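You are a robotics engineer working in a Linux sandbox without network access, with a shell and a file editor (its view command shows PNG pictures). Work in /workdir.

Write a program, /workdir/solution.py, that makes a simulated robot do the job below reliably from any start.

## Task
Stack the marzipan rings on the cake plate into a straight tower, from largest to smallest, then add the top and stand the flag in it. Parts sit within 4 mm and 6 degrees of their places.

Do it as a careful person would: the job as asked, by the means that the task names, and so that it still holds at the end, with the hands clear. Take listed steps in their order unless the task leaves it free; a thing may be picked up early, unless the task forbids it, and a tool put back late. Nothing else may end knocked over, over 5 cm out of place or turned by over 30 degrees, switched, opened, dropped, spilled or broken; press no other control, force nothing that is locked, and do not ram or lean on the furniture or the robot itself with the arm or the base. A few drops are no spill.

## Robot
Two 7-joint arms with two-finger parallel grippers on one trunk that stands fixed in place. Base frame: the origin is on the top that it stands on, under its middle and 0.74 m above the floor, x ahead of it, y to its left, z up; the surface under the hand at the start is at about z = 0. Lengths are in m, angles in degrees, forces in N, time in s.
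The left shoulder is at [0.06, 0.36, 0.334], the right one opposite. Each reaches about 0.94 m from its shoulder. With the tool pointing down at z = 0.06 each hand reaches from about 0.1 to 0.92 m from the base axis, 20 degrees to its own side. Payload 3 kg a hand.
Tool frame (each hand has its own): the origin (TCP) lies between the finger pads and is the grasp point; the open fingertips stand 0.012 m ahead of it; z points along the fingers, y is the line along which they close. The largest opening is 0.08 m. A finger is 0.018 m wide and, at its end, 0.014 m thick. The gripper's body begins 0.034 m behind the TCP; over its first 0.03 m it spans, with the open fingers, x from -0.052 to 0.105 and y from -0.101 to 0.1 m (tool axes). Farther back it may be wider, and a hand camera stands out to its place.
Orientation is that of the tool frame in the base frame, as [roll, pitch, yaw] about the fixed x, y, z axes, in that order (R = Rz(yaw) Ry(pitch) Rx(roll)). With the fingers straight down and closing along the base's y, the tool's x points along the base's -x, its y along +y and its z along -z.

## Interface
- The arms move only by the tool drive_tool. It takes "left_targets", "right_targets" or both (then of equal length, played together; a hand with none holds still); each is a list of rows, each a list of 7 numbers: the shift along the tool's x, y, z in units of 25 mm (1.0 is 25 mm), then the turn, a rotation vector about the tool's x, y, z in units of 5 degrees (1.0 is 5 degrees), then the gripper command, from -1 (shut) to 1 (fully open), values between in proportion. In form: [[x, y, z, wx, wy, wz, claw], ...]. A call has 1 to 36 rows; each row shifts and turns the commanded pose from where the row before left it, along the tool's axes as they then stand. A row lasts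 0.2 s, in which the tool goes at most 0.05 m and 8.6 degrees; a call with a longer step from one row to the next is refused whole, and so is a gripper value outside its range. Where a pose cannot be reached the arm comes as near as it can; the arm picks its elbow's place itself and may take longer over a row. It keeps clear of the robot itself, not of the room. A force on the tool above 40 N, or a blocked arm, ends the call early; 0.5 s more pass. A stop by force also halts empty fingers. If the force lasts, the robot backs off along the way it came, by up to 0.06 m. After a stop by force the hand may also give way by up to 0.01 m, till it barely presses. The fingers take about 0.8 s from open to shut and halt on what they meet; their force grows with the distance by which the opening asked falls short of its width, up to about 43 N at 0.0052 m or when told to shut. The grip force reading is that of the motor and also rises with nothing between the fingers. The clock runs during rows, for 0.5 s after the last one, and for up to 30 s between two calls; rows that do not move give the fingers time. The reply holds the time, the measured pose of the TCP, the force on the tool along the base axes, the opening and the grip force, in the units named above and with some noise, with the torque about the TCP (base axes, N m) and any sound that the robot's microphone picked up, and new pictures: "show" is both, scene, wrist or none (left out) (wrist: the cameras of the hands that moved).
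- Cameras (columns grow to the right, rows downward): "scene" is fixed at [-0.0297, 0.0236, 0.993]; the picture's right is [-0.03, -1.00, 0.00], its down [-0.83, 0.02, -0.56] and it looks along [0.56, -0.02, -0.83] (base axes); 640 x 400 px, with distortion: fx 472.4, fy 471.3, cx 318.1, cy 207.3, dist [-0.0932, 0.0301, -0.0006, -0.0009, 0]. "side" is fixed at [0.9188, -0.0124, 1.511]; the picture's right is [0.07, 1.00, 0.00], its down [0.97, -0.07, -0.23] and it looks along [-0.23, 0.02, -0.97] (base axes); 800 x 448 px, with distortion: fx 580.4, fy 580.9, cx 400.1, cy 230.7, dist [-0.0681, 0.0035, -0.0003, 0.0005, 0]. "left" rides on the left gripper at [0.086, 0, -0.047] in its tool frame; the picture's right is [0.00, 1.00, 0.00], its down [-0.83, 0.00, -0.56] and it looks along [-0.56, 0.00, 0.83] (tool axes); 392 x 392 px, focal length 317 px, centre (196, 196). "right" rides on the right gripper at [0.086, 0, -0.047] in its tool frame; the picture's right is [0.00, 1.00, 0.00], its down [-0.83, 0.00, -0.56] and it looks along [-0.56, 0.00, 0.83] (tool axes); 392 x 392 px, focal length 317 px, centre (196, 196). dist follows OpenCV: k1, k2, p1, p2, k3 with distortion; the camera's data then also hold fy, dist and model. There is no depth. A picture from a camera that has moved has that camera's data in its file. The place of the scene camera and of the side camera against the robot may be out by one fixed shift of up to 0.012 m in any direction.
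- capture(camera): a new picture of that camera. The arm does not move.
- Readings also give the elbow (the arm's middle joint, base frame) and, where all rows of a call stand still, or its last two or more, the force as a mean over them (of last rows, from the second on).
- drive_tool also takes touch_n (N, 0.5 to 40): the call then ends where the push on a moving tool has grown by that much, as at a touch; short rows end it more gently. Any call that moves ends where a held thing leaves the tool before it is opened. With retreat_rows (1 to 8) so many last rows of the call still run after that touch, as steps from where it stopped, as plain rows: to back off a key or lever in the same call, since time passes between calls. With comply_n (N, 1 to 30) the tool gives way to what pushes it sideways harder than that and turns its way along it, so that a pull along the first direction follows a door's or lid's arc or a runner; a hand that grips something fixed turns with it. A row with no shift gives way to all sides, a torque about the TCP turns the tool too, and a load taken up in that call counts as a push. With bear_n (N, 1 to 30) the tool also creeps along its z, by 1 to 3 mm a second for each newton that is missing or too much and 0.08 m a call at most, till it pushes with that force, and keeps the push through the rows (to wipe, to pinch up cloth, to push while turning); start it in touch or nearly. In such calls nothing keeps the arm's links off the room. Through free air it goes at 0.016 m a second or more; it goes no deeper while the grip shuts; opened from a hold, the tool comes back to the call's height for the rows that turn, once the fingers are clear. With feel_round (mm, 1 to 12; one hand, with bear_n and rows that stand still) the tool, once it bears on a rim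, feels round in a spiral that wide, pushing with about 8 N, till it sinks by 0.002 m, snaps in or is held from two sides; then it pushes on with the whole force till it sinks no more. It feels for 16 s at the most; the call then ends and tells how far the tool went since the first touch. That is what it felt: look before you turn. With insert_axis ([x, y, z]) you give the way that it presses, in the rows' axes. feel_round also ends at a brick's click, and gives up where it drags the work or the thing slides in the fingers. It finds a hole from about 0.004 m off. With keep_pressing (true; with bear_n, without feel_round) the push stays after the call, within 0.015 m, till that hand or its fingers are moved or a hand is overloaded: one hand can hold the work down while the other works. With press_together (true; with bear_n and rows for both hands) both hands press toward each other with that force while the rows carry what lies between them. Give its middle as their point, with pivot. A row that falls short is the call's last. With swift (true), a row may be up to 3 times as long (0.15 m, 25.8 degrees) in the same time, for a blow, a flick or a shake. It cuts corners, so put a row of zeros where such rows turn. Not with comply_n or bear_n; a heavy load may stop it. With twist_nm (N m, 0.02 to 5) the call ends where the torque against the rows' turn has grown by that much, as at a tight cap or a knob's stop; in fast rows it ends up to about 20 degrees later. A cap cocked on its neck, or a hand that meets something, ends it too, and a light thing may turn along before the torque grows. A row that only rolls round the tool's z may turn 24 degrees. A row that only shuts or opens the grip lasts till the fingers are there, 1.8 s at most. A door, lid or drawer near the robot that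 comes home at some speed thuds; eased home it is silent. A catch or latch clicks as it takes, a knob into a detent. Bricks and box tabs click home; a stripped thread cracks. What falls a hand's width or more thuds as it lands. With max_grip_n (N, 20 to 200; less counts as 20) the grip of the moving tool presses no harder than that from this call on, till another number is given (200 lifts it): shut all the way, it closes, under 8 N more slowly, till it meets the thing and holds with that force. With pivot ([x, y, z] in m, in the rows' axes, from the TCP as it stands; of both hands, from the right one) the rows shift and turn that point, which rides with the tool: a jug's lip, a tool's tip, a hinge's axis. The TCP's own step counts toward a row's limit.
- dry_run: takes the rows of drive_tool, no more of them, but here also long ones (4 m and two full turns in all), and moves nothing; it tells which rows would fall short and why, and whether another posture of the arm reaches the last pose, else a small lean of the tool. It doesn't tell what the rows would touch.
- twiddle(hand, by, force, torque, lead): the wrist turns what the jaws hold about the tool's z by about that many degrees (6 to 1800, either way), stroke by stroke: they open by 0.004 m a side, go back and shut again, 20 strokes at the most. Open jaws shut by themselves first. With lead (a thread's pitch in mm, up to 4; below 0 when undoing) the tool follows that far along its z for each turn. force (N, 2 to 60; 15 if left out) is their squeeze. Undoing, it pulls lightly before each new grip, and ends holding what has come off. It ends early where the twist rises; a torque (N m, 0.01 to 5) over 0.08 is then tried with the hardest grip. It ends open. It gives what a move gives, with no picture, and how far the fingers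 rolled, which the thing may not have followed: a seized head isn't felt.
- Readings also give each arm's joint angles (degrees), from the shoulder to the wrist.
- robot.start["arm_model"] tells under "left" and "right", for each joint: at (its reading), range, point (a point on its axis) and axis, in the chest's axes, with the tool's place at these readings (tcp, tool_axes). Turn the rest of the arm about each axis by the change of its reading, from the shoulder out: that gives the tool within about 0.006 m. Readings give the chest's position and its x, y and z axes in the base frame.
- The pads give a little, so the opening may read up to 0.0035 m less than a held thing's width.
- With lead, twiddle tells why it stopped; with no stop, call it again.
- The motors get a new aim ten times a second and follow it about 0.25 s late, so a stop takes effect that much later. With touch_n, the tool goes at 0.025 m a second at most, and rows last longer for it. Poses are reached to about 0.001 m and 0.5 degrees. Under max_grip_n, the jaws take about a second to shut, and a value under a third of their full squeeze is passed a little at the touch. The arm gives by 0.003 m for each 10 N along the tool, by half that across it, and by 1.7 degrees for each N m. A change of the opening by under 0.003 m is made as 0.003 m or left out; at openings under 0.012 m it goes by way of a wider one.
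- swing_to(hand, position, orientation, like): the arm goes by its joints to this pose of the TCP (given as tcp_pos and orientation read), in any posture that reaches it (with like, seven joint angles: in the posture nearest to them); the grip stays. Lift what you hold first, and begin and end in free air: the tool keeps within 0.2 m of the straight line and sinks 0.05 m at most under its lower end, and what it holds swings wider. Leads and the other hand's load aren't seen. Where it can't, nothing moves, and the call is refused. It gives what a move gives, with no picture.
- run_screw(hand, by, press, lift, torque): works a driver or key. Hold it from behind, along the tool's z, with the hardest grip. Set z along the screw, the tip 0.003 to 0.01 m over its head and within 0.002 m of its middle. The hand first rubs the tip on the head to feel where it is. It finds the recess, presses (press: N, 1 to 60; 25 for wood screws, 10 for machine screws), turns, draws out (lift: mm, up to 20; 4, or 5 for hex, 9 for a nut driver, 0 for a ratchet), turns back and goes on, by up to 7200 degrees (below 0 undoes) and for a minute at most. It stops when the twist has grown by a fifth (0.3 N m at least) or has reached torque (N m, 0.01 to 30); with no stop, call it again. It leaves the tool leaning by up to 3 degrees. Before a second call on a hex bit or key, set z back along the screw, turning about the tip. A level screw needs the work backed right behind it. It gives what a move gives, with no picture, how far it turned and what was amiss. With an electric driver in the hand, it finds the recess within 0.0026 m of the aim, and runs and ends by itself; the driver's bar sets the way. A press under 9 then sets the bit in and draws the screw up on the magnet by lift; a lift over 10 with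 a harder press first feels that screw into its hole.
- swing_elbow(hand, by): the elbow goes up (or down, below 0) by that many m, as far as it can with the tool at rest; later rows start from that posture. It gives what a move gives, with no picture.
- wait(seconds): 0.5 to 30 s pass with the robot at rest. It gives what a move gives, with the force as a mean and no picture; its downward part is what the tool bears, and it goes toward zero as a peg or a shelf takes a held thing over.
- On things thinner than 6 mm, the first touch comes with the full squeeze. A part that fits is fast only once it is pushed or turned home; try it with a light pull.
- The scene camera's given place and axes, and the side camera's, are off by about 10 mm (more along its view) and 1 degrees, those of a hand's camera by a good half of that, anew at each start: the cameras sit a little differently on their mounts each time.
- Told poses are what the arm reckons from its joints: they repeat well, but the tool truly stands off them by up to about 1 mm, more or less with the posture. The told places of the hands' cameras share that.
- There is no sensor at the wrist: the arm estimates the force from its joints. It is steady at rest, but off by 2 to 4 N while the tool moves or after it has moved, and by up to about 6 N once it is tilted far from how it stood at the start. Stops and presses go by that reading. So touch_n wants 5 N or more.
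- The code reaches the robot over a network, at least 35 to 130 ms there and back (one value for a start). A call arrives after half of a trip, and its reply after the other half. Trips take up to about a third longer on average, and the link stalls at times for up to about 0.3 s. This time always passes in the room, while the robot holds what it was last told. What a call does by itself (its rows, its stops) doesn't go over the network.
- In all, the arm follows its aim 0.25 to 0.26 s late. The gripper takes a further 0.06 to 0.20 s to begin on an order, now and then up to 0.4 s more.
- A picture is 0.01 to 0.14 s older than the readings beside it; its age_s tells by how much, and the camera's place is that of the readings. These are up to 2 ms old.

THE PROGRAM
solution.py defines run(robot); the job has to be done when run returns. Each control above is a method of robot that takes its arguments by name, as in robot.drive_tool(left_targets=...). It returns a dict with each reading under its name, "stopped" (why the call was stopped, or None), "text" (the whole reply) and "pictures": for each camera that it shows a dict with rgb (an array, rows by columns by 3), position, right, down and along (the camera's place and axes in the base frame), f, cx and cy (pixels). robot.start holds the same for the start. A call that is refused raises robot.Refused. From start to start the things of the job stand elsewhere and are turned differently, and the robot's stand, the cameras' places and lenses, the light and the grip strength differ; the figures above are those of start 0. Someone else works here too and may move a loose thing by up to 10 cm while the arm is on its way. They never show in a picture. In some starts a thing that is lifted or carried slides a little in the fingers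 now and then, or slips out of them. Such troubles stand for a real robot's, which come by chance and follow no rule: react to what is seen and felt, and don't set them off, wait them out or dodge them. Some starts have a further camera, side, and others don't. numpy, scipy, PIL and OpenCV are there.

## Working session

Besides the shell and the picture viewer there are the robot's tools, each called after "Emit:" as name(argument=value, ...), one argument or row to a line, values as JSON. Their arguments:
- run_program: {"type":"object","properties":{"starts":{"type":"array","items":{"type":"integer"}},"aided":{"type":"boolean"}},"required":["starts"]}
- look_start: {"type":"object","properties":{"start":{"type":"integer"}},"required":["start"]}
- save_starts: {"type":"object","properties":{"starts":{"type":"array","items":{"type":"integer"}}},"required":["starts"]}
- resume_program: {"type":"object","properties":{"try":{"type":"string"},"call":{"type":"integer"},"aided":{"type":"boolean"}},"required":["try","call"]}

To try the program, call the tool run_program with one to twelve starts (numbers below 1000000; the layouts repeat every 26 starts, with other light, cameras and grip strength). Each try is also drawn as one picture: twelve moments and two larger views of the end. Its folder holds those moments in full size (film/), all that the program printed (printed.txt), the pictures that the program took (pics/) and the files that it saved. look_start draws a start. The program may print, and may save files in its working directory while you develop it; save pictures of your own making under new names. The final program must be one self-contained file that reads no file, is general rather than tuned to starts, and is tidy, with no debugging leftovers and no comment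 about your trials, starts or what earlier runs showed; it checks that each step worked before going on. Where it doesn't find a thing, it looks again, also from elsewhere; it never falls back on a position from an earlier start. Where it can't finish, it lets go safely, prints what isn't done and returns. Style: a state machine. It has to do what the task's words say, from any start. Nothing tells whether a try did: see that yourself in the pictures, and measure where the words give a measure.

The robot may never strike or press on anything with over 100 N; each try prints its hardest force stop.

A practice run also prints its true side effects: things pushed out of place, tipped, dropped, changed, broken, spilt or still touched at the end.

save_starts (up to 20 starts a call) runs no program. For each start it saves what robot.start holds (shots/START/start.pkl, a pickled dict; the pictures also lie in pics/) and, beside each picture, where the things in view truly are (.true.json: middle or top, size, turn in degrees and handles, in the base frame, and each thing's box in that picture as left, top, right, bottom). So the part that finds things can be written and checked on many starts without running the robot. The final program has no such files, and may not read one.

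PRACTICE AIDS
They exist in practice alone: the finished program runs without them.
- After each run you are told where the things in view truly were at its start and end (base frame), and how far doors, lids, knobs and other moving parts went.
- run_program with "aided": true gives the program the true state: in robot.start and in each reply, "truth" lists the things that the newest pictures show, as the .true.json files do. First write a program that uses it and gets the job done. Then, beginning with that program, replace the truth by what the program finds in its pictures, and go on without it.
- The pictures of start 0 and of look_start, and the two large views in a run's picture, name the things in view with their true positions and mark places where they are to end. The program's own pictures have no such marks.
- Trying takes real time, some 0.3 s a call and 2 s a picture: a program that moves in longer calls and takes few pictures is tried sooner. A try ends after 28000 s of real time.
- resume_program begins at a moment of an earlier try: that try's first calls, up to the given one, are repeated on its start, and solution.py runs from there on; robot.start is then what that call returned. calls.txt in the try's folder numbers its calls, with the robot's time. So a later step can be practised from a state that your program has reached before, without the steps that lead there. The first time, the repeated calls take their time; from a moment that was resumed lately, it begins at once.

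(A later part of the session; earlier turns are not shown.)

```bash
cd /workdir/dev; cat p3_motion.py p4_grips.py
```

```text
# -------------------------------------------------------------------- motion

DOWN = np.diag([-1.0, 1.0, -1.0])
OPEN = 0.08
# The hand behind its fingers, as boxes in the tool frame: palm, camera bracket and flange.
HAND = (([-0.033, -0.102, -0.2], [0.033, 0.102, -0.034]),
        ([-0.054, -0.026, -0.11], [0.107, 0.026, -0.034]),
        ([-0.047, -0.047, -0.2], [0.047, 0.047, -0.09]))
HAND_CORNERS = np.concatenate([box_corners(*box) for box in HAND])
ARM_RADIUS = 0.058
MAX_ROWS = 36


class Setback(Exception):
    """A step did not work; the job takes stock and tries again."""


def attitude(yaw, pitch=0.0):
    """Tool axes, fingers down.  A pitch above zero raises the camera's side."""
    return turn("z", yaw) @ DOWN @ turn("y", pitch)


class Room:
    """What a hand has to keep clear of: parts, the ground and the leaflet.

    The leaflet leans back from behind the board, so all that strip is kept clear.
    """

    def __init__(self, bodies, board):
        self.points = np.concatenate([np.zeros((0, 3))] + [body.points() for body in bodies])
        self.plates = [body for body in bodies if body.shape is PLATE]
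        self.board = board

    def ground_gap(self, points):
        """The least height of the points above the table, the board or the plate's rim."""
        ground = np.full(len(points), BOARD_HEIGHT)
        if self.board:
            ground *= box_distance(self.board.local(points)[:, :2], *BOARD) < 6 * MM
        for plate in self.plates:
            radii = np.linalg.norm((points - plate.pos)[:, :2], axis=1)
            ground[radii < PLATE.radius + 6 * MM] = plate.pos[2] + PLATE.height
        return (points[:, 2] - ground).min()

    def leaflet_gap(self, points):
        if not self.board:
            return np.inf
        x, y, z = self.board.local(points).T
        face = 0.9 * (x - BOARD[0][0] + 0.02 + 0.45 * z)
        beside = np.abs(y - np.mean(BOARD, axis=0)[1]) - 0.32
        beyond = np.stack([face, beside, z - 0.255], axis=1)
        return box_distance(beyond, [-2] * 3, [0] * 3).min()

    def clearance(self, hand, pose, opening, load=None):
        """The least gap between these and the arm, the hand or the load in its fingers."""
        local = pose.local(self.points)
        local = local[np.abs(local[:, :2]).max(axis=1) < 0.2]
        mirrored = np.column_stack([local[:, 0], np.abs(local[:, 1]), local[:, 2]])
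        gaps = [box_distance(mirrored, *box).min(initial=1) for box in finger_boxes(opening)]
        corners = pose.world(HAND_CORNERS)
        gaps += [box_distance(local, *box).min(initial=1) - 3 * MM for box in HAND]
        gaps += [self.ground_gap(corners) - 3 * MM, self.leaflet_gap(corners)]
        arm = hand.forearm(pose)
        tall = self.points[self.points[:, 2] > 0.08]
        gaps += [np.linalg.norm(tall[:, None] - arm, axis=-1).min(initial=1) - ARM_RADIUS,
                 self.leaflet_gap(arm) - ARM_RADIUS]
        if load:
            points = load.points()
            box = points.min(axis=0), points.max(axis=0)
            gaps += [box_distance(local, *box).min(initial=1),
                     self.leaflet_gap(pose.world(box_corners(*box)))]
        return min(gaps)

    def route(self, hand, goal, opening, load):
        """The lowest way to the goal that keeps well clear: straight, or up, across and down."""
        ends = [(pose, self.clearance(hand, pose, opening, load)) for pose in (hand.pose, goal)]

        def slack(pose):
            wanted = min(gap - 2 * MM + 0.3 * (apart(pose.pos, end.pos)
                                               + 0.1 * np.linalg.norm(pose.axes - end.axes))
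                         for end, gap in ends)
            return self.clearance(hand, pose, opening, load) - min(wanted, 0.02)

        ways = [[goal]]
        for height in np.arange(min(hand.pose.pos[2], goal.pos[2]) + 0.03, 0.46, 0.03):
            ways.append([hand.within_reach(end.shifted(UP * (height - end.pos[2])))
                         for end, _ in ends if end.pos[2] < height] + [goal])
        for way in ways:
            if all(slack(pose) >= 0 for leg in zip([hand.pose] + way, way)
                   for pose in hand.between(*leg, np.linspace(0, 1, hand.steps(*leg, 0.02) + 1))):
                return way
        raise Setback("there is no clear way")


class Hand:
    REACH = 0.695
    MAX_TWIST = 125

    def __init__(self, robot, name):
        self.robot, self.name = robot, name
        self.side = 1 if name == "left" else -1
        self.model = robot.start["arm_model"][name]
        self.pivots = np.add(robot.start["chest position"], self.model["point"])
        self.shoulder = self.pivots[1]
        self.rest = Pose(self.shoulder + [0.6, 0.1 * self.side, 0.0], attitude(0))
        self.note(robot.start)
        self.opening = OPEN
        self.camera = Camera(self.posture.told, robot.start["pictures"][name])

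    def note(self, reply):
        axes = Rotation.from_euler("xyz", reply[f"{self.name}_orientation"], degrees=True)
        told = Pose(np.array(reply[f"{self.name}_tcp_pos"]), axes.as_matrix())
        self.gap = reply[f"{self.name}_finger_gap"]
        self.squeeze = reply[f"{self.name}_grasp_force"]
        self.joints = reply[f"{self.name}_joint angles"]
        self.elbow = np.array(reply[f"{self.name}_elbow"])
        link, screws = TOOL, []
        turns = np.radians(np.subtract(self.joints, self.model["at"]))
        for pivot, axis, angle in zip(self.pivots[:6], self.model["axis"], turns):
            pivot, axis = link.world(pivot), link.axes @ axis
            screws.append([*np.cross(axis, told.pos - pivot), *axis])
            spin = rotation(angle * axis)
            link = Pose(pivot + spin @ (link.pos - pivot), spin @ link.axes)
        self.posture = Posture(told, np.array(screws))

    @property
    def pose(self):
        return self.camera.tool(self.posture)

    @property
    def holding(self):
        return self.squeeze > 1 and self.gap > 3 * MM

    @property
    def contorted(self):
        return abs(self.joints[2]) > 50

    def forearm(self, pose):
        """Middles of balls that fill the arm's end.  The forearm bulges to the inner side."""
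        wrist, axis = self.wrist(pose), pose.axes[:, 2]
        back = unit(self.shoulder - wrist)
        to_elbow = unit(back + min(1.3 * (0.8 - self.stretch(pose)), 0.6) * UP)
        inward = self.side * unit(np.cross(back, axis))
        return np.array([pose.pos - 0.207 * axis] + [
            wrist + along * to_elbow + aside * inward
            for along, aside in ((0, 0), (0, 0.07), (0.07, 0), (0.07, 0.06), (0.14, 0.03))])

    def wrist(self, pose):
        axis = pose.axes[:, 2]
        flange = pose.pos - 0.207 * axis
        back = self.shoulder - flange
        return flange + 0.088 * unit(back - (back @ axis) * axis)

    def stretch(self, pose):
        return np.linalg.norm(self.wrist(pose) - self.shoulder)

    @property
    def elbow_swing(self):
        """How far the elbow has swung aside from its highest place."""
        line = unit(self.wrist(self.pose) - self.shoulder)
        return angle_between(unit(np.cross(line, UP)), unit(np.cross(line, self.elbow - self.shoulder)))

    def easy_yaw(self, place):
        """The yaw at which the last joint is in the middle of its range."""
        x, y, _ = place - self.shoulder
        return np.degrees(np.arctan2(y, x)) - 45 * self.side

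    def twist(self, pose):
        level = rotation(-lean_vector(-pose.axes[:, 2])) @ pose.axes @ DOWN
        yaw = np.degrees(np.arctan2(level[1, 0], level[0, 0]))
        return (yaw - self.easy_yaw(pose.pos) + 180) % 360 - 180

    def yaw(self, pose):
        return self.easy_yaw(pose.pos) + self.twist(pose)

    def reaches(self, pose):
        return 0.235 < self.stretch(pose) < self.REACH and abs(self.twist(pose)) < self.MAX_TWIST

    def within_reach(self, pose):
        while self.stretch(pose) > self.REACH:
            pose = pose.shifted(5 * MM * unit((self.shoulder - pose.pos) * [1, 1, 0]))
        return pose

    def facing(self, target, distance, axes):
        """The pose with these axes from which the camera looks straight at the target."""
        mount = self.camera.told
        return Pose(target - axes @ (mount.pos + distance * mount.axes[:, 2]), axes)

    def steps(self, start, goal, pace):
        """Rows needed from pose to pose."""
        lean = angle_between(start.axes[:, 2], goal.axes[:, 2])
        swing = lean + abs(self.yaw(goal) - self.yaw(start))
        return int(max(np.linalg.norm(goal.pos - start.pos) / pace, swing / 7.5)) + 1

    def between(self, start, goal, shares):
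        """Poses part of the way along, turning the way round that the last joint allows."""
        first, last = (np.concatenate([pose.pos, lean_vector(-pose.axes[:, 2]), [self.yaw(pose)]])
                       for pose in (start, goal))
        for share in shares:
            mix = first + share * (last - first)
            yield Pose(mix[:3], rotation(mix[3:6]) @ attitude(mix[6]))

    def move(self, way, pace=0.045, touch=None, look=False):
        """Go through the poses; return the picture from the end if asked to look.

        With `touch` the move is slow and ends early at that force.
        """
        if self.elbow_swing > 20:
            self.note(self.robot.swing_elbow(hand=self.name, by=0.3))
        poses = [self.pose]
        for goal in way:
            if touch:
                lengths = [1] * self.steps(poses[-1], goal, 4.5 * MM)
            else:
                lengths = [0.4] + [1] * (self.steps(poses[-1], goal, pace) - 1) + [0.5, 0.15]
            poses += self.between(poses[-1], goal, np.cumsum(lengths) / sum(lengths))
        skew = self.posture.told.axes @ self.pose.axes.T
        poses = [Pose(pose.pos, skew @ pose.axes) for pose in poses]
        rows = [[*a.local(b.pos) / 0.025,
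                 *Rotation.from_matrix(a.axes.T @ b.axes).as_rotvec(degrees=True) / 5]
                for a, b in zip(poses, poses[1:] + poses[-1:])]
        was_holding = self.holding
        reply = self.drive(rows, look, **({"touch_n": touch} if touch else {}))
        if was_holding and not self.holding:
            raise Setback("it slipped out of the fingers")
        if not touch and np.linalg.norm(self.pose.pos - way[-1].pos) > 8 * MM:
            raise Setback(f"the {self.name} hand fell short: {reply['stopped']}")
        return self.picture(reply["pictures"]) if look else None

    def picture(self, shots=None):
        shots = shots or self.robot.capture(camera=self.name)["pictures"]
        return Picture(self.camera, shots[self.name], self.posture, self.gap)

    def set_fingers(self, opening):
        self.opening = opening
        self.drive([[0] * 6] * 3, False, max_grip_n=20)

    def pinch(self, hold):
        """Close on a part.  The jaws only hold steady while well short of the opening asked."""
        self.set_fingers(hold.width - hold.squeeze)
        if self.opening > 0.01 and (self.squeeze < 4 or self.gap - self.opening < 1.2 * MM):
            self.set_fingers(self.opening - 3.2 * MM)
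        if not self.holding or not -8 * MM < self.gap - hold.width < 4 * MM:
            raise Setback("the fingers did not close on it")

    def drive(self, rows, look, **options):
        rows = [[float(value) for value in (*row, 2 * self.opening / OPEN - 1)] for row in rows]
        while True:
            chunk, rows = rows[:MAX_ROWS], rows[MAX_ROWS:]
            reply = self.robot.drive_tool(**{f"{self.name}_targets": chunk}, **options,
                                          show="wrist" if look and not rows else "none")
            self.note(reply)
            if reply["stopped"] or not rows:
                return reply

    def straighten(self):
        """Bring the elbow back up, with the hand at its place of rest."""
        self.note(self.robot.swing_to(hand=self.name, position=self.rest.pos.tolist(),
                                      orientation=[180, 0, 180], like=[0, 20, 0, 110, 0, 50, 0]))


# --------------------------------------------------------------------- grips

# Marzipan is soft, so the fingers are asked to close only `squeeze` past its width.
# `radius` is where the fingers hold a ring's wall, or 0 to hold the part across.
# `tips` and `waist` are the heights of the fingertips and of the pads' bearing above its underside.
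Hold = namedtuple("Hold", "radius width squeeze opening tips waist", defaults=(3 * MM, 10 * MM))
Grip = namedtuple("Grip", "hand pose opening")
APPROACH = 0.045
RELEASE = 0.013


def hold_for(shape):
    width = 2 * shape.radius
    if shape is FLAG:
        return Hold(0, width, width, 0.032, 90 * MM, 101 * MM)
    if width < 0.07:
        return Hold(0, width, 5.5 * MM, width + 0.014)
    hold = Hold(shape.radius - WALL / 2 - 0.4 * MM, WALL, 3 * MM, 0.034)
    return hold._replace(tips=5 * MM) if shape is RINGS[0] else hold


def fingertips(pose, opening):
    tips = box_corners(*finger_boxes(opening)[0])
    return pose.world(np.concatenate([tips, tips * [1, -1, 1]]))


def strain(hand, pose):
    """Cost of a pose for the arm: it likes a middling twist and some reach to spare."""
    stretch = hand.stretch(pose)
    return (hand.twist(pose) / 100) ** 2 + max(stretch - 0.64, 0.29 - stretch, 0) / 0.05


def crowding(clearance):
    return np.inf if clearance < 0.5 * MM else max(0.016 - clearance, 0) ** 2 / 0.007 ** 2


def cheapest(options, further_cost):
    """The best of (cost, option) pairs; the further cost is worked out only where it matters."""
    least, best = np.inf, None
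    for cost, option in sorted(options, key=lambda pair: pair[0]):
        if cost >= least:
            break
        cost += further_cost(option)
        if cost < least:
            least, best = cost, option
    return best


def plan_grip(part, hands, room, blocked):
    """The best way, if any, to take the part: square to it, clear of the rest, not as blocked."""
    hold, frame = hold_for(part.shape), part.frame
    options = []
    for yaw, pitch, side in product(range(0, 360, 10), (0, -8, 8, -15, 15, -21, 21, 28),
                                    (1, -1) if hold.radius else (0,)):
        axes = frame.axes @ attitude(yaw, pitch)
        pose = Pose(part.pos + hold.waist * part.axis + side * hold.radius * axes[:, 1], axes)
        ahead = 12 * MM + 9 * MM * np.tan(np.radians(abs(pitch)))
        pose = pose.backed(ahead - (hold.waist - hold.tips) / np.cos(np.radians(pitch)))
        rise = max(1.5 * MM - room.ground_gap(fingertips(pose, hold.opening)), 0)
        if rise > 4.5 * MM:
            continue
        pose = pose.backed(rise / np.cos(np.radians(pitch)))
        cost = ((pitch / 8) ** 2 if hold.radius else abs(pitch) / 10) + rise / (1.5 * MM)
        cost += 8 * sum(apart(pose.pos, other.pos) < 0.04
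                        and abs(axes[:, 1] @ other.axes[:, 1]) > 0.75 for other in blocked)
        if part.shape is FLAG:
            toward_camera, toward_finger = part.side @ axes[:, 0], abs(part.side @ axes[:, 1])
            cost += (toward_camera > 0) + 3 * (toward_camera > 0.95) + 9 * (toward_finger > 0.6)
        for hand in hands:
            if hand.reaches(pose) and hand.reaches(pose.backed(APPROACH)):
                across = max(-hand.side * part.pos[1], 0) / 0.05
                options.append((cost + across + strain(hand, pose), Grip(hand, pose, hold.opening)))
    return cheapest(options, lambda grip: crowding(room.clearance(*grip)))


def placing_pose(load, seat, yaw):
    """The tool pose that puts the load (a body in the tool frame) upright on the seat."""
    axes = turn("z", yaw) @ rotation(-lean_vector(DOWN @ load.axis)) @ DOWN
    return Pose(seat - axes @ load.pos, axes)


def present_yaw(hand, load):
    """The yaw for setting the load down as it faces now."""
    spin = hand.pose.axes @ placing_pose(load, hand.pose.pos, 0).axes.T
    return np.degrees(np.arctan2(spin[1, 0], spin[0, 0]))


def plan_placing(hand, load, seat, room):
    """The best yaw for setting the load down.  The flag is to keep facing the same way."""
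    options = []
    for yaw in present_yaw(hand, load) + np.arange(0, 360, 15):
        pose = placing_pose(load, seat, yaw)
        if hand.reaches(pose) and hand.reaches(pose.shifted(0.07 * UP)):
            swing = abs(hand.yaw(pose) - hand.yaw(hand.pose))
            options.append((strain(hand, pose) + swing / (15 if load.shape is FLAG else 90), yaw))
    yaw = cheapest(options, lambda yaw: crowding(
        room.clearance(hand, placing_pose(load, seat, yaw), hand.gap + RELEASE) - 5 * MM))
    if yaw is None:
        raise Setback("there is no room to set it down")
    return yaw


def plan_view(hand, target, distance, yaw, pitch, room, screens):
    """A pose near the one asked for from which the target is seen free of the screens."""
    options = []
    for turned, tipped, farther in product(range(-180, 180, 20), (0, -12, 15, -30), (1, 1.3, 1.7)):
        pose = hand.facing(target, distance * farther, attitude(yaw + turned, pitch + tipped))
        if pitch + tipped > -20 and hand.reaches(pose):
            swing = abs(hand.yaw(pose) - yaw)
            cost = swing / 60 + abs(tipped) / 15 + 3 * (farther - 1) + strain(hand, pose)
            options.append((cost, pose))

    def hindrance(pose):
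        eye = pose.world(hand.camera.told.pos)
        hidden = any(screen.covers(eye, target[None], 0.025)[0] for screen in screens)
        return 3 * hidden + crowding(room.clearance(hand, pose, OPEN) - 0.01)

    pose = cheapest(options, hindrance)
    if not pose:
        raise Setback("there is no room to look")
    return pose
```

```bash
cd /workdir/dev; cat p5_job.py
```

```text
# ----------------------------------------------------------------------- job

ORDER = RINGS + [TOP, FLAG]
FLAG_DEPTH = 23.5 * MM
# The flag leans toward its cloth in the loose hole, so the top is set a little the other way.
TOP_OFFSET = 1.3 * MM
HOVER = 0.055
DROP = 0.7 * MM
WELL_PLACED = 2 * MM
ASKEW = 3.5 * MM
MAX_TILT = 40
MAX_TRIES = 10
MAX_SETBACKS = 25
# Yaw, pitch, distance and aim beside the plate of the views that calibrate a camera.
CALIBRATION_VIEWS = ((-20, 0, 0.32, 0.12), (45, -12, 0.23, 0.0), (90, 15, 0.38, 0.15),
                     (135, 0, 0.3, 0.08))

View = namedtuple("View", "target distance yaw pitch")


def overview(y):
    """The widest view straight down that an arm reaches."""
    return View(np.array([0.58, y, 0]), 0.54, 0, 34)


class Job:
    """The state machine.  Each state does one step and returns the next state."""

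    def __init__(self, robot):
        self.robot = robot
        self.hands = [Hand(robot, "left"), Hand(robot, "right")]
        self.hand = self.hands[0]
        self.uncalibrated = list(self.hands)
        self.plate = self.holder = self.board = None
        self.plate_found = False
        self.loose = {}
        self.sought_in_vain = set()
        self.tower = []
        self.sound = 0
        self.survey_due = False
        self.grip = self.gripped = self.load = self.imprint = self.last_seen = None
        self.blocked_grips = []
        self.tries = Counter()
        self.setbacks = 0
        self.faults = []

    def run(self):
        state = self.choose
        while state:
            try:
                state = state()
            except (Setback, self.robot.Refused) as trouble:
                self.setbacks += 1
                print(f"{self.shape.name}: {trouble}")
                state = self.recover if self.setbacks < MAX_SETBACKS else self.finish

    # ---- states

    def choose(self):
        if not (self.plate_found and self.board):
            return self.find_plate
        if self.uncalibrated:
            return self.calibrate
        if len(self.tower) == len(ORDER):
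            return self.finish
        if self.missing:
            return self.search
        if self.survey_due:
            return self.survey
        if self.sound < len(self.tower) and not self.on_tower(self.loose[self.shape]):
            part = self.tower.pop()
            self.loose[part.shape] = part
        self.tries[self.shape] += 1
        return self.inspect if self.tries[self.shape] <= MAX_TRIES else self.finish

    def find_plate(self):
        for picture in self.lookouts():
            if not self.plate_found:
                self.spot_plate(picture)
            if not self.board:
                self.spot_board(picture)
            if self.plate_found and self.board:
                return self.choose
        self.faults.append("the plate or the board was not found")
        return self.finish

    def calibrate(self):
        """Learn how the camera sits on the hand from views of the plate and the parts."""
        hand, plate = self.uncalibrated[0], self.plate
        camera = hand.camera
        pictures = [self.look(hand, *overview(plate.pos[1] + 0.21 * hand.side))]
        for yaw, pitch, distance, aside in CALIBRATION_VIEWS:
            target = plate.middle + [0.03, hand.side * aside, 0]
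            yaw -= 15 * (self.setbacks % 4)
            pictures.append(self.look(hand, target, distance, -hand.side * yaw, pitch))
        fit([(picture, plate) for picture in pictures], {plate: LEVEL}, (), WIDEST, camera)
        if not (compare(pictures, plate, ()).good()
                and all(compare([picture], plate, ()).share > 0.4 for picture in pictures)):
            self.plate_found, camera.errors = False, np.zeros(12)
            raise Setback("the views of the plate disagree")
        camera.doubt = MM
        self.see_holder(pictures)
        self.discover(pictures)
        sightings = [(picture, body) for picture, body in product(pictures, self.bodies())
                     if body.shape is not FLAG and picture.overlooks(body)
                     and self.measure([picture], body).good()]
        fit(sightings, {body: LEVEL if body.tilt < 2 else LOOSE for _, body in sightings},
            self.screens(), NARROW, camera)
        self.loose[FLAG] = Body(FLAG, self.holder.pos)
        fly_cloth(pictures, self.loose[FLAG])
        self.uncalibrated.remove(hand)
        return self.choose

    def search(self):
        """Look for the missing parts from place after place; if need be, for all of them anew."""
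        for _ in range(2):
            for picture in self.lookouts():
                self.refresh(picture)
                if not self.missing:
                    return self.choose
            if self.shape in self.loose:
                self.sought_in_vain.update(self.missing)
                return self.choose
            self.loose = {shape: body for shape, body in self.loose.items() if shape is FLAG}
        self.faults.append(f"the {self.shape.name} was not found")
        return self.finish

    def inspect(self):
        """Measure the part from near by and again from just above the grip."""
        shape = self.shape
        part = self.loose[shape]
        self.last_seen = part.pos
        grip = plan_grip(part, self.hands, self.room(shape), self.blocked_grips)
        hand = grip.hand if grip else self.hand_for(part.pos)
        first = self.look(hand, part.middle, 0.17 + max(2 * shape.radius, shape.height) / 2,
                          hand.yaw(grip.pose) if grip else 0)
        self.refresh(first)
        if self.missing:
            raise Setback(f"the {self.missing[0].name} is no longer where it was")
        part = self.loose[shape]
        grip = plan_grip(part, [hand], self.room(shape), self.blocked_grips)
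        if not grip:
            raise Setback("there is no room to take it")
        hand.opening = grip.opening
        second = self.travel(grip.pose.backed(APPROACH), look=True)
        found = self.settle([first, second], part)
        if not (self.credible(found, 0.35)
                and compare([second], found.body, self.screens(shape)).good(seen=0)):
            raise Setback("the two views of it disagree")
        self.loose[shape] = found.body
        start, end = part.frame, found.body.frame
        if np.linalg.norm(end.pos - start.pos) > 5 * MM or angle_between(part.axis, found.body.axis) > 7:
            return self.choose
        self.grip = Pose(end.world(start.local(grip.pose.pos)),
                         end.axes @ start.axes.T @ grip.pose.axes)
        return self.grasp

    def grasp(self):
        hand, shape = self.hand, self.shape
        part = self.loose[shape]
        picture = hand.move([self.grip], touch=8, look=True)
        if np.linalg.norm(hand.pose.pos - self.grip.pos) > 3 * MM:
            self.blocked_grips.append(self.grip)
            raise Setback("the fingers met something on the way down")
        there = self.measure([picture], part)
        DEV("share at grip", round(there.share, 2), round(there.seen, 2), np.round((there.body.pos - part.pos) @ hand.pose.axes / MM, 1))
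        if there.seen > 0.1 and (there.share < 0.4 or apart(there.body.pos, part.pos) > 4 * MM):
            raise Setback("it is not between the fingers")
        hold = hold_for(shape)
        hand.pinch(hold)
        self.blocked_grips = []
        self.load = self.gripped = self.loose.pop(shape).carried(self.grip, TOOL)
        if hold.radius:
            self.load.side = -unit(self.load.pos * [0, 1, 0])
        if shape is RINGS[0] and apart(part.pos, self.seat()) < 0.02:
            return self.slide_home
        self.imprint = Imprint(hand.picture(), self.load) if shape in RINGS else None
        hand.move([hand.pose.shifted(0.035 * part.axis)], pace=0.02)
        return self.carry if self.sound == len(self.tower) else self.clear_away

    def slide_home(self):
        """Centre the first ring.  On the plate, the rim leaves too little of it to lift it by."""
        self.shift_load(self.seat() + DROP * UP, touch=8)
        self.let_go()
        return self.verify

    def carry(self):
        """Bring the part over the tower and see how it and the tower stand."""
        yaw = plan_placing(self.hand, self.load, self.seat(), self.room(self.shape, tower=False))
        above = self.seat() + UP * (FLAG_DEPTH + 0.03 if self.shape is FLAG else HOVER)
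        picture = self.travel(placing_pose(self.load, above, yaw), look=True)
        if not self.see_load(picture):
            raise Setback("it has shifted too far in the fingers")
        self.see_tower(picture)
        return self.set_down

    def set_down(self):
        self.put(self.seat())
        return self.verify

    def verify(self):
        """Measure the part on the tower; it is taken again if it does not sit well."""
        shape, hand = self.shape, self.hand
        part, pictures = self.loose[shape], []
        yaw = hand.yaw(hand.pose)
        for turned in (0, -np.copysign(80, hand.twist(hand.pose))):
            pictures.append(self.look(hand, part.middle, 0.2 + shape.height / 2, yaw + turned))
            self.see_plate(pictures[-1])
            found = self.settle(pictures, part)
            off = apart(found.body.pos, self.seat())
            sits = (found.good(seen=0.25) and abs(found.body.pos[2] - self.seat()[2]) < 4 * MM
                    and found.body.tilt < (6 if shape is FLAG else 4))
            if sits and off < WELL_PLACED and shape is not FLAG:
                break
        del self.loose[shape]
        if sits and off < WELL_PLACED * (1.5 if shape is FLAG or self.tries[shape] > 3 else 1):
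            print(f"{shape.name}: in place, {off / MM:.1f} mm and {found.body.tilt:.1f} degrees off")
            self.tower.append(found.body)
            self.sound, self.last_seen = len(self.tower), None
            self.survey_due = shape is TOP
        elif found.good(seen=0.25):
            print(f"{shape.name}: {off / MM:.1f} mm and {found.body.tilt:.1f} degrees off")
            self.loose[shape] = found.body
        else:
            self.last_seen = self.plate.pos
        return self.choose

    def survey(self):
        """Measure the tower by its flanks.  It is taken down to the lowest part that is askew."""
        hand, bodies = self.hand, [Body(b.shape, b.pos, b.axis) for b in (self.plate, *self.tower)]
        plate, *parts = bodies
        pictures = [self.look(hand, (plate.pos + self.seat()) / 2, 0.29, -hand.side * yaw, -18)
                    for yaw in (45, 105, 165)]
        others = parts + list(self.loose.values())
        fit(list(product(pictures, bodies)), dict.fromkeys(bodies, STACKED), others)
        for level, part in enumerate(parts):
            found = compare(pictures, part, [other for other in others if other is not part])
            DEV("survey", part.shape.name, np.round((part.pos - plate.pos)[:2] / MM, 1), round(found.share, 2), round(found.seen, 2))
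            if found.share > 0.5 and apart(part.pos, plate.pos) > ASKEW:
                print(f"{part.shape.name}: has moved, {apart(part.pos, plate.pos) / MM:.1f} mm off")
                self.tower[level] = part
                self.sound = min(self.sound, level)
        self.survey_due = False
        return self.choose

    def clear_away(self):
        self.put_aside()
        return self.choose

    def recover(self):
        """Get the hand empty and free again."""
        hand = self.hand
        if self.load and self.tower:
            self.survey_due = True
        if self.load and hand.holding:
            return self.back_off if self.shape is FLAG else self.clear_away
        if self.load:
            self.last_seen, self.load = self.held.pos * [1, 1, 0], None
        if hand.squeeze > 1:
            hand.set_fingers(min(hand.gap + RELEASE, OPEN))
        if hand.pose.pos[2] < 0.3:
            hand.move([hand.within_reach(hand.pose.backed(0.04))], pace=0.02)
        return self.choose

    def back_off(self):
        """Lift the flag clear and turn the hand, to see it and the top from another side."""
        hand = self.hand
        self.tries[FLAG] += 1
        if self.tries[FLAG] > MAX_TRIES:
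            return self.finish
        hand.move([hand.within_reach(hand.pose.shifted(0.03 * UP))], pace=0.02)
        spin = turn("z", -np.copysign(50, hand.twist(hand.pose)))
        self.travel(Pose(hand.pose.pos, spin @ hand.pose.axes))
        return self.carry

    def finish(self):
        """Let go of anything still held, take the hands away and say what is left undone."""
        for step in (self.put_aside, self.let_go, self.rest_hands):
            try:
                step()
            except (Setback, self.robot.Refused) as trouble:
                self.faults.append(str(trouble))
        left = [shape.name for shape in ORDER[self.sound:]]
        print("Not done: " + ", ".join(left) if left else "The tower is complete.")
        for fault in self.faults:
            print(fault)

    # ---- what is known

    @property
    def shape(self):
        """The part whose turn it is."""
        return ORDER[min(len(self.tower), len(ORDER) - 1)]

    @property
    def missing(self):
        """The parts to be looked for: the next one, and those that might be in its way."""
        return [shape for shape in ORDER[len(self.tower):] if shape not in self.loose
                and (shape is self.shape or shape not in self.sought_in_vain)]

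    @property
    def held(self):
        """The load, in the base frame."""
        return self.load.carried(TOOL, self.hand.pose)

    def seat(self):
        """Where that part belongs."""
        if self.shape is FLAG:
            return self.tower[-1].pos + UP * (TOP.height - FLAG_DEPTH)
        seat = self.plate.pos + UP * (PLATE_FLOOR + len(self.tower) * RINGS[0].height)
        return seat - TOP_OFFSET * self.loose[FLAG].side if self.shape is TOP else seat

    def bodies(self):
        return [body for body in (self.plate, self.holder, *self.tower, *self.loose.values()) if body]

    def hand_for(self, place):
        return self.hands[int(place[1] < 0)]

    def on_tower(self, body):
        return apart(body.pos, self.plate.pos) < PLATE.radius and body.lowest > self.seat()[2] - 0.025

    def overhang(self, body):
        """How far a body's middle lies beyond the board's edge; below zero over the board."""
        return box_distance(self.board.local(body.pos)[:2], *BOARD)

    def rests(self, body, picture):
        """Whether a part seen at this height can rest there.  One of the wrong size cannot."""
        slack = 0.025 * np.linalg.norm(picture.pose.pos - body.pos)
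        sunk = self.overhang(body) < -4 * MM and body.pos[2] < BOARD_HEIGHT - slack
        if sunk or body.lowest < -slack or body.tilt > MAX_TILT:
            return False
        return body.lowest < BOARD_HEIGHT + slack or body.shape is self.shape and any(
            apart(body.pos, other.pos) < body.shape.radius + other.shape.radius
            and body.lowest < other.pos[2] + other.shape.height + slack
            for other in self.bodies() if other.shape is not body.shape)

    def credible(self, found, seen):
        """On the tower, the rings below take up half of a part's outline."""
        return found.good(seen / 2 if self.on_tower(found.body) else seen)

    def screens(self, shape=None):
        """The bodies that hide or blur the outline of this shape."""
        return [body for body in self.bodies() if body.shape not in (shape, PLATE)]

    def room(self, without=None, tower=True):
        return Room([body for body in self.bodies() if body.shape is not without
                     and (tower or body not in (self.plate, *self.tower))], self.board)

    # ---- seeing

    def spot_plate(self, picture):
        for place in likely_places(picture, PLATE, BOARD_HEIGHT, 3):
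            found = match([picture], Body(PLATE, place), Belief((0.03,) * 3, LEVEL.tilt),
                          self.screens())
            if found.good(seen=0.3) and abs(found.body.pos[2] - BOARD_HEIGHT) < 0.03:
                self.move_plate(np.append(found.body.pos[:2], BOARD_HEIGHT))
                self.plate_found = True
                return

    def move_plate(self, place):
        for body in self.tower:
            body.pos = body.pos + (place - self.plate.pos)
        self.plate = Body(PLATE, place)

    def spot_board(self, picture):
        """Find the flag holder: a round thing under the cloth, about which the board's edges fit."""
        best = 1.6
        for place in likely_places(picture, HOLDER, BOARD_HEIGHT, 30):
            found = match([picture], Body(HOLDER, place), LEVEL, (), NARROW)
            if found.share < 0.45:
                continue
            board = max((Pose(found.body.pos, turn("z", yaw)) for yaw in range(-12, 13)),
                        key=lambda board: board_contrast(picture, board))
            flag = Body(FLAG, board.pos)
            score = found.share + fly_cloth([picture], flag) + board_contrast(picture, board) / 60
            if score > best:
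                best, self.board, self.holder = score, board, Body(HOLDER, board.pos)
                self.loose[FLAG] = flag

    def measure(self, pictures, body):
        """Fit a body that is known to within a few millimetres."""
        return match(pictures, body, NEARBY, self.screens(body.shape), NARROW)

    def settle(self, pictures, guess):
        """Fit a part near a guess; it counts as lying level if that fits about as well."""
        others = self.screens(guess.shape)
        free = match_loose(pictures, guess, others)
        if guess.shape is FLAG:
            return free
        place, radius = free.body.pos, guess.shape.radius
        overhang = self.overhang(free.body)
        height = BOARD_HEIGHT if overhang < radius / 2 else 0
        if apart(place, self.seat()) < 0.025:
            height = self.seat()[2]
        sight = place - pictures[-1].pose.pos
        level = match(pictures, guess.upright(place + sight * (height - place[2]) / sight[2]),
                      LEVEL, others, NARROW)
        on_edge = -8 * MM < overhang < radius + 8 * MM
        return level if level.share > min(free.share - 0.07, 1 if on_edge else 0.7) else free

    def discover(self, pictures):
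        """Find in the first picture the parts whose places are unknown; the others check them."""
        accounted = [body.shape for body in (*self.bodies(), self.load) if body]
        picture, finds = pictures[0], []
        for shape in (shape for shape in ORDER[:-1] if shape not in accounted):
            for place in likely_places(picture, shape, BOARD_HEIGHT, 3):
                found = match_loose([picture], Body(shape, place), self.screens())
                if found.share > 0.5 and picture.overlooks(found.body):
                    found = self.settle([p for p in pictures if p.overlooks(found.body)], found.body)
                    if found.good(seen=0.6) and self.rests(found.body, picture):
                        finds.append(found)
        for found in sorted(finds, key=lambda found: -found.share):
            body = found.body
            if body.shape not in self.loose and not any(
                    picture.lines_up(body, other) for other in self.loose.values()
                    if other.shape is not FLAG):
                self.loose[body.shape] = body

    def discover_on_tower(self, picture):
        """Find the part where it has fallen onto the tower and hides the part below."""
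        below, seat = self.tower[-1], self.seat()
        if not picture.overlooks(below) or self.measure([picture], below).share > 0.7:
            return
        guesses = [Body(self.shape, place) for place in (seat, *(seat + 0.012 * spokes(6)))]
        found = self.settle([picture], best_match([picture], guesses, LOOSE, self.screens()).body)
        if found.good(seen=0.3) and self.rests(found.body, picture):
            self.loose[self.shape] = found.body

    def discover_flag(self, picture):
        self.see_holder([picture])
        for place in (self.holder.pos, self.seat()):
            flag = Body(FLAG, place)
            if fly_cloth([picture], flag) > 0.3:
                found = self.settle([picture], flag)
                if found.good(seen=0.25):
                    self.loose[FLAG] = found.body

    def refresh(self, picture):
        """Bring all that the picture shows up to date."""
        self.see_plate(picture)
        for shape, body in list(self.loose.items()):
            seen = compare([picture], body, self.screens(shape))
            doubted = seen.seen > 0.5 and seen.share < 0.8 and picture.overlooks(body)
            if shape is self.shape or doubted and shape is not FLAG:
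                found = self.settle([picture], body)
                if self.credible(found, 0.25) and self.rests(found.body, picture):
                    self.loose[shape] = found.body
                else:
                    del self.loose[shape]
        self.discover([picture])
        if self.shape is FLAG and FLAG not in self.loose:
            self.discover_flag(picture)
        elif self.shape not in self.loose and self.tower:
            self.discover_on_tower(picture)

    def see_holder(self, pictures):
        found = match_holder(pictures, self.holder)
        if found.good():
            self.holder, self.board = found.body, Pose(found.body.pos, self.board.axes)

    def see_plate(self, picture):
        if not picture.overlooks(self.plate):
            return
        others = self.screens() + ([self.load.carried(TOOL, picture.tool)] if self.load else [])
        found = match([picture], self.plate, Belief((3 * MM, 3 * MM, 0.1 * MM), LEVEL.tilt), others)
        if found.good(seen=0.2):
            self.move_plate(found.body.pos)
        elif found.seen > 0.2 and found.share < 0.4:
            self.plate_found = False
            raise Setback("the plate is no longer where it was")

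    def see_tower(self, picture):
        self.see_plate(picture)
        if self.shape is FLAG:
            found = match([picture], self.tower[-1], LEVEL,
                          [*self.screens(TOP), self.load.carried(TOOL, picture.tool)], NARROW)
            if found.good(seen=0.25):
                self.tower[-1] = found.body

    def see_load(self, picture):
        """See how the part now lies in the fingers; return whether that could be made out."""
        if self.imprint:
            seen = self.imprint.follow(picture)
            DEV("imprint", round(self.imprint.likeness, 3), np.round(self.imprint.slide[:3] / MM, 1), np.round(np.degrees(self.imprint.slide[3:]), 1))
        else:
            found = match_held(picture, self.gripped, hold_for(self.shape).waist,
                               self.screens() if self.shape is TOP else ())
            DEV("held", round(found.share, 2), round(found.seen, 2), np.round(picture.tool.local(found.body.pos) / MM, 1), np.round(found.body.axis @ picture.tool.axes, 3))
            seen = found.body.carried(picture.tool, TOOL) if found.good(seen=0.1) else None
        self.load = seen or self.load
        return seen is not None

    # ---- moving

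    def travel(self, goal, look=False):
        hand = self.hand
        way = self.room().route(hand, goal, max(hand.gap, hand.opening), self.load)
        return hand.move(way, 0.035 if self.load else 0.045, look=look)

    def use(self, hand):
        """Give the work to this hand, with the other one out of its way."""
        for other in self.hands:
            away = np.linalg.norm(other.pose.pos - other.rest.pos) > 0.02
            if away and other is not hand or other.contorted:
                self.hand = other
                self.travel(other.rest)
                if other.contorted:
                    other.straighten()
        self.hand = hand

    def rest_hands(self):
        self.use(None)

    def look(self, hand, target, distance, yaw, pitch=0):
        self.use(hand)
        hand.opening = OPEN
        screens = [body for body in self.screens(self.shape)
                   if body.middle[2] > target[2] + 0.02 and apart(body.pos, target) > 0.02]
        return self.travel(plan_view(hand, target, distance, yaw, pitch, self.room(), screens), True)

    def lookouts(self):
        """Yield pictures of where the part was last seen, the tower and all that is in reach."""
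        views = [] if self.last_seen is None else [View(self.last_seen, 0.33, 0, 10)]
        views += [View(self.seat(), 0.24, 0, 10)] if self.tower else []
        views += [overview(y) for y in (0, 0.25, -0.25)]
        views += [View(np.array([x, y * side, 0]), 0.38, 0, 34) for side in (-1, 1)
                  for x, y in ((0.72, 0.42), (0.4, 0.42), (0.45, 0.1), (0.72, 0.1))]
        for view in views:
            yield self.look(self.hand_for(view.target), *view)

    def put(self, seat):
        """Lower the load almost onto the seat and let go.  Pressed, the rings would creep."""
        hand, shape = self.hand, self.load.shape
        yaw = present_yaw(hand, self.load)
        near = seat + UP * (FLAG_DEPTH * (shape is FLAG) + 0.011)
        for _ in range(3):
            self.see_load(hand.move([placing_pose(self.load, near, yaw)], pace=0.02, look=True))
            if apart(self.held.pos, seat) < 2 * MM and self.held.tilt < 1.2:
                break
        tips = fingertips(placing_pose(self.load, seat, yaw), hand.gap + RELEASE)
        lift = max(1.5 * MM - self.room().ground_gap(tips), DROP)
        self.shift_load(seat + lift * UP, touch=5)
        if self.held.pos[2] > seat[2] + max(lift + 3 * MM, 9 * MM):
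            raise Setback("it met something on the way down")
        self.let_go()
        self.loose[shape].pos = seat

    def shift_load(self, place, **options):
        return self.hand.move([self.hand.pose.shifted(place - self.held.pos)], **options)

    def let_go(self):
        hand = self.hand
        if self.load:
            self.loose[self.load.shape] = self.load.carried(TOOL, hand.pose)
            self.load = None
            hand.set_fingers(min(hand.gap + RELEASE, OPEN))
            hand.move([hand.pose.backed(0.035)], pace=0.025)

    def put_aside(self):
        """Set the load down on the nearest free spot of the board; the flag, in its holder."""
        if not self.load:
            return
        hand, shape = self.hand, self.load.shape
        spots = [self.holder.pos]
        if shape is not FLAG:
            ranges = [np.arange(low + shape.radius, high - shape.radius, 0.02)
                      for low, high in zip(*BOARD)]
            spots = self.board.world(np.array(list(product(*ranges, [0.0]))))

        def cost(spot):
            gap = min(apart(spot, body.pos) - body.shape.radius - shape.radius
                      for body in self.bodies())
            return apart(spot, hand.rest.pos) + 20 * max(0.045 - gap, 0)

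        spot = min(spots, key=cost)
        yaw = plan_placing(hand, self.load, spot, self.room(HOLDER))
        self.travel(placing_pose(self.load, spot + HOVER * UP, yaw))
        self.put(spot)


def run(robot):
    Job(robot).run()
```

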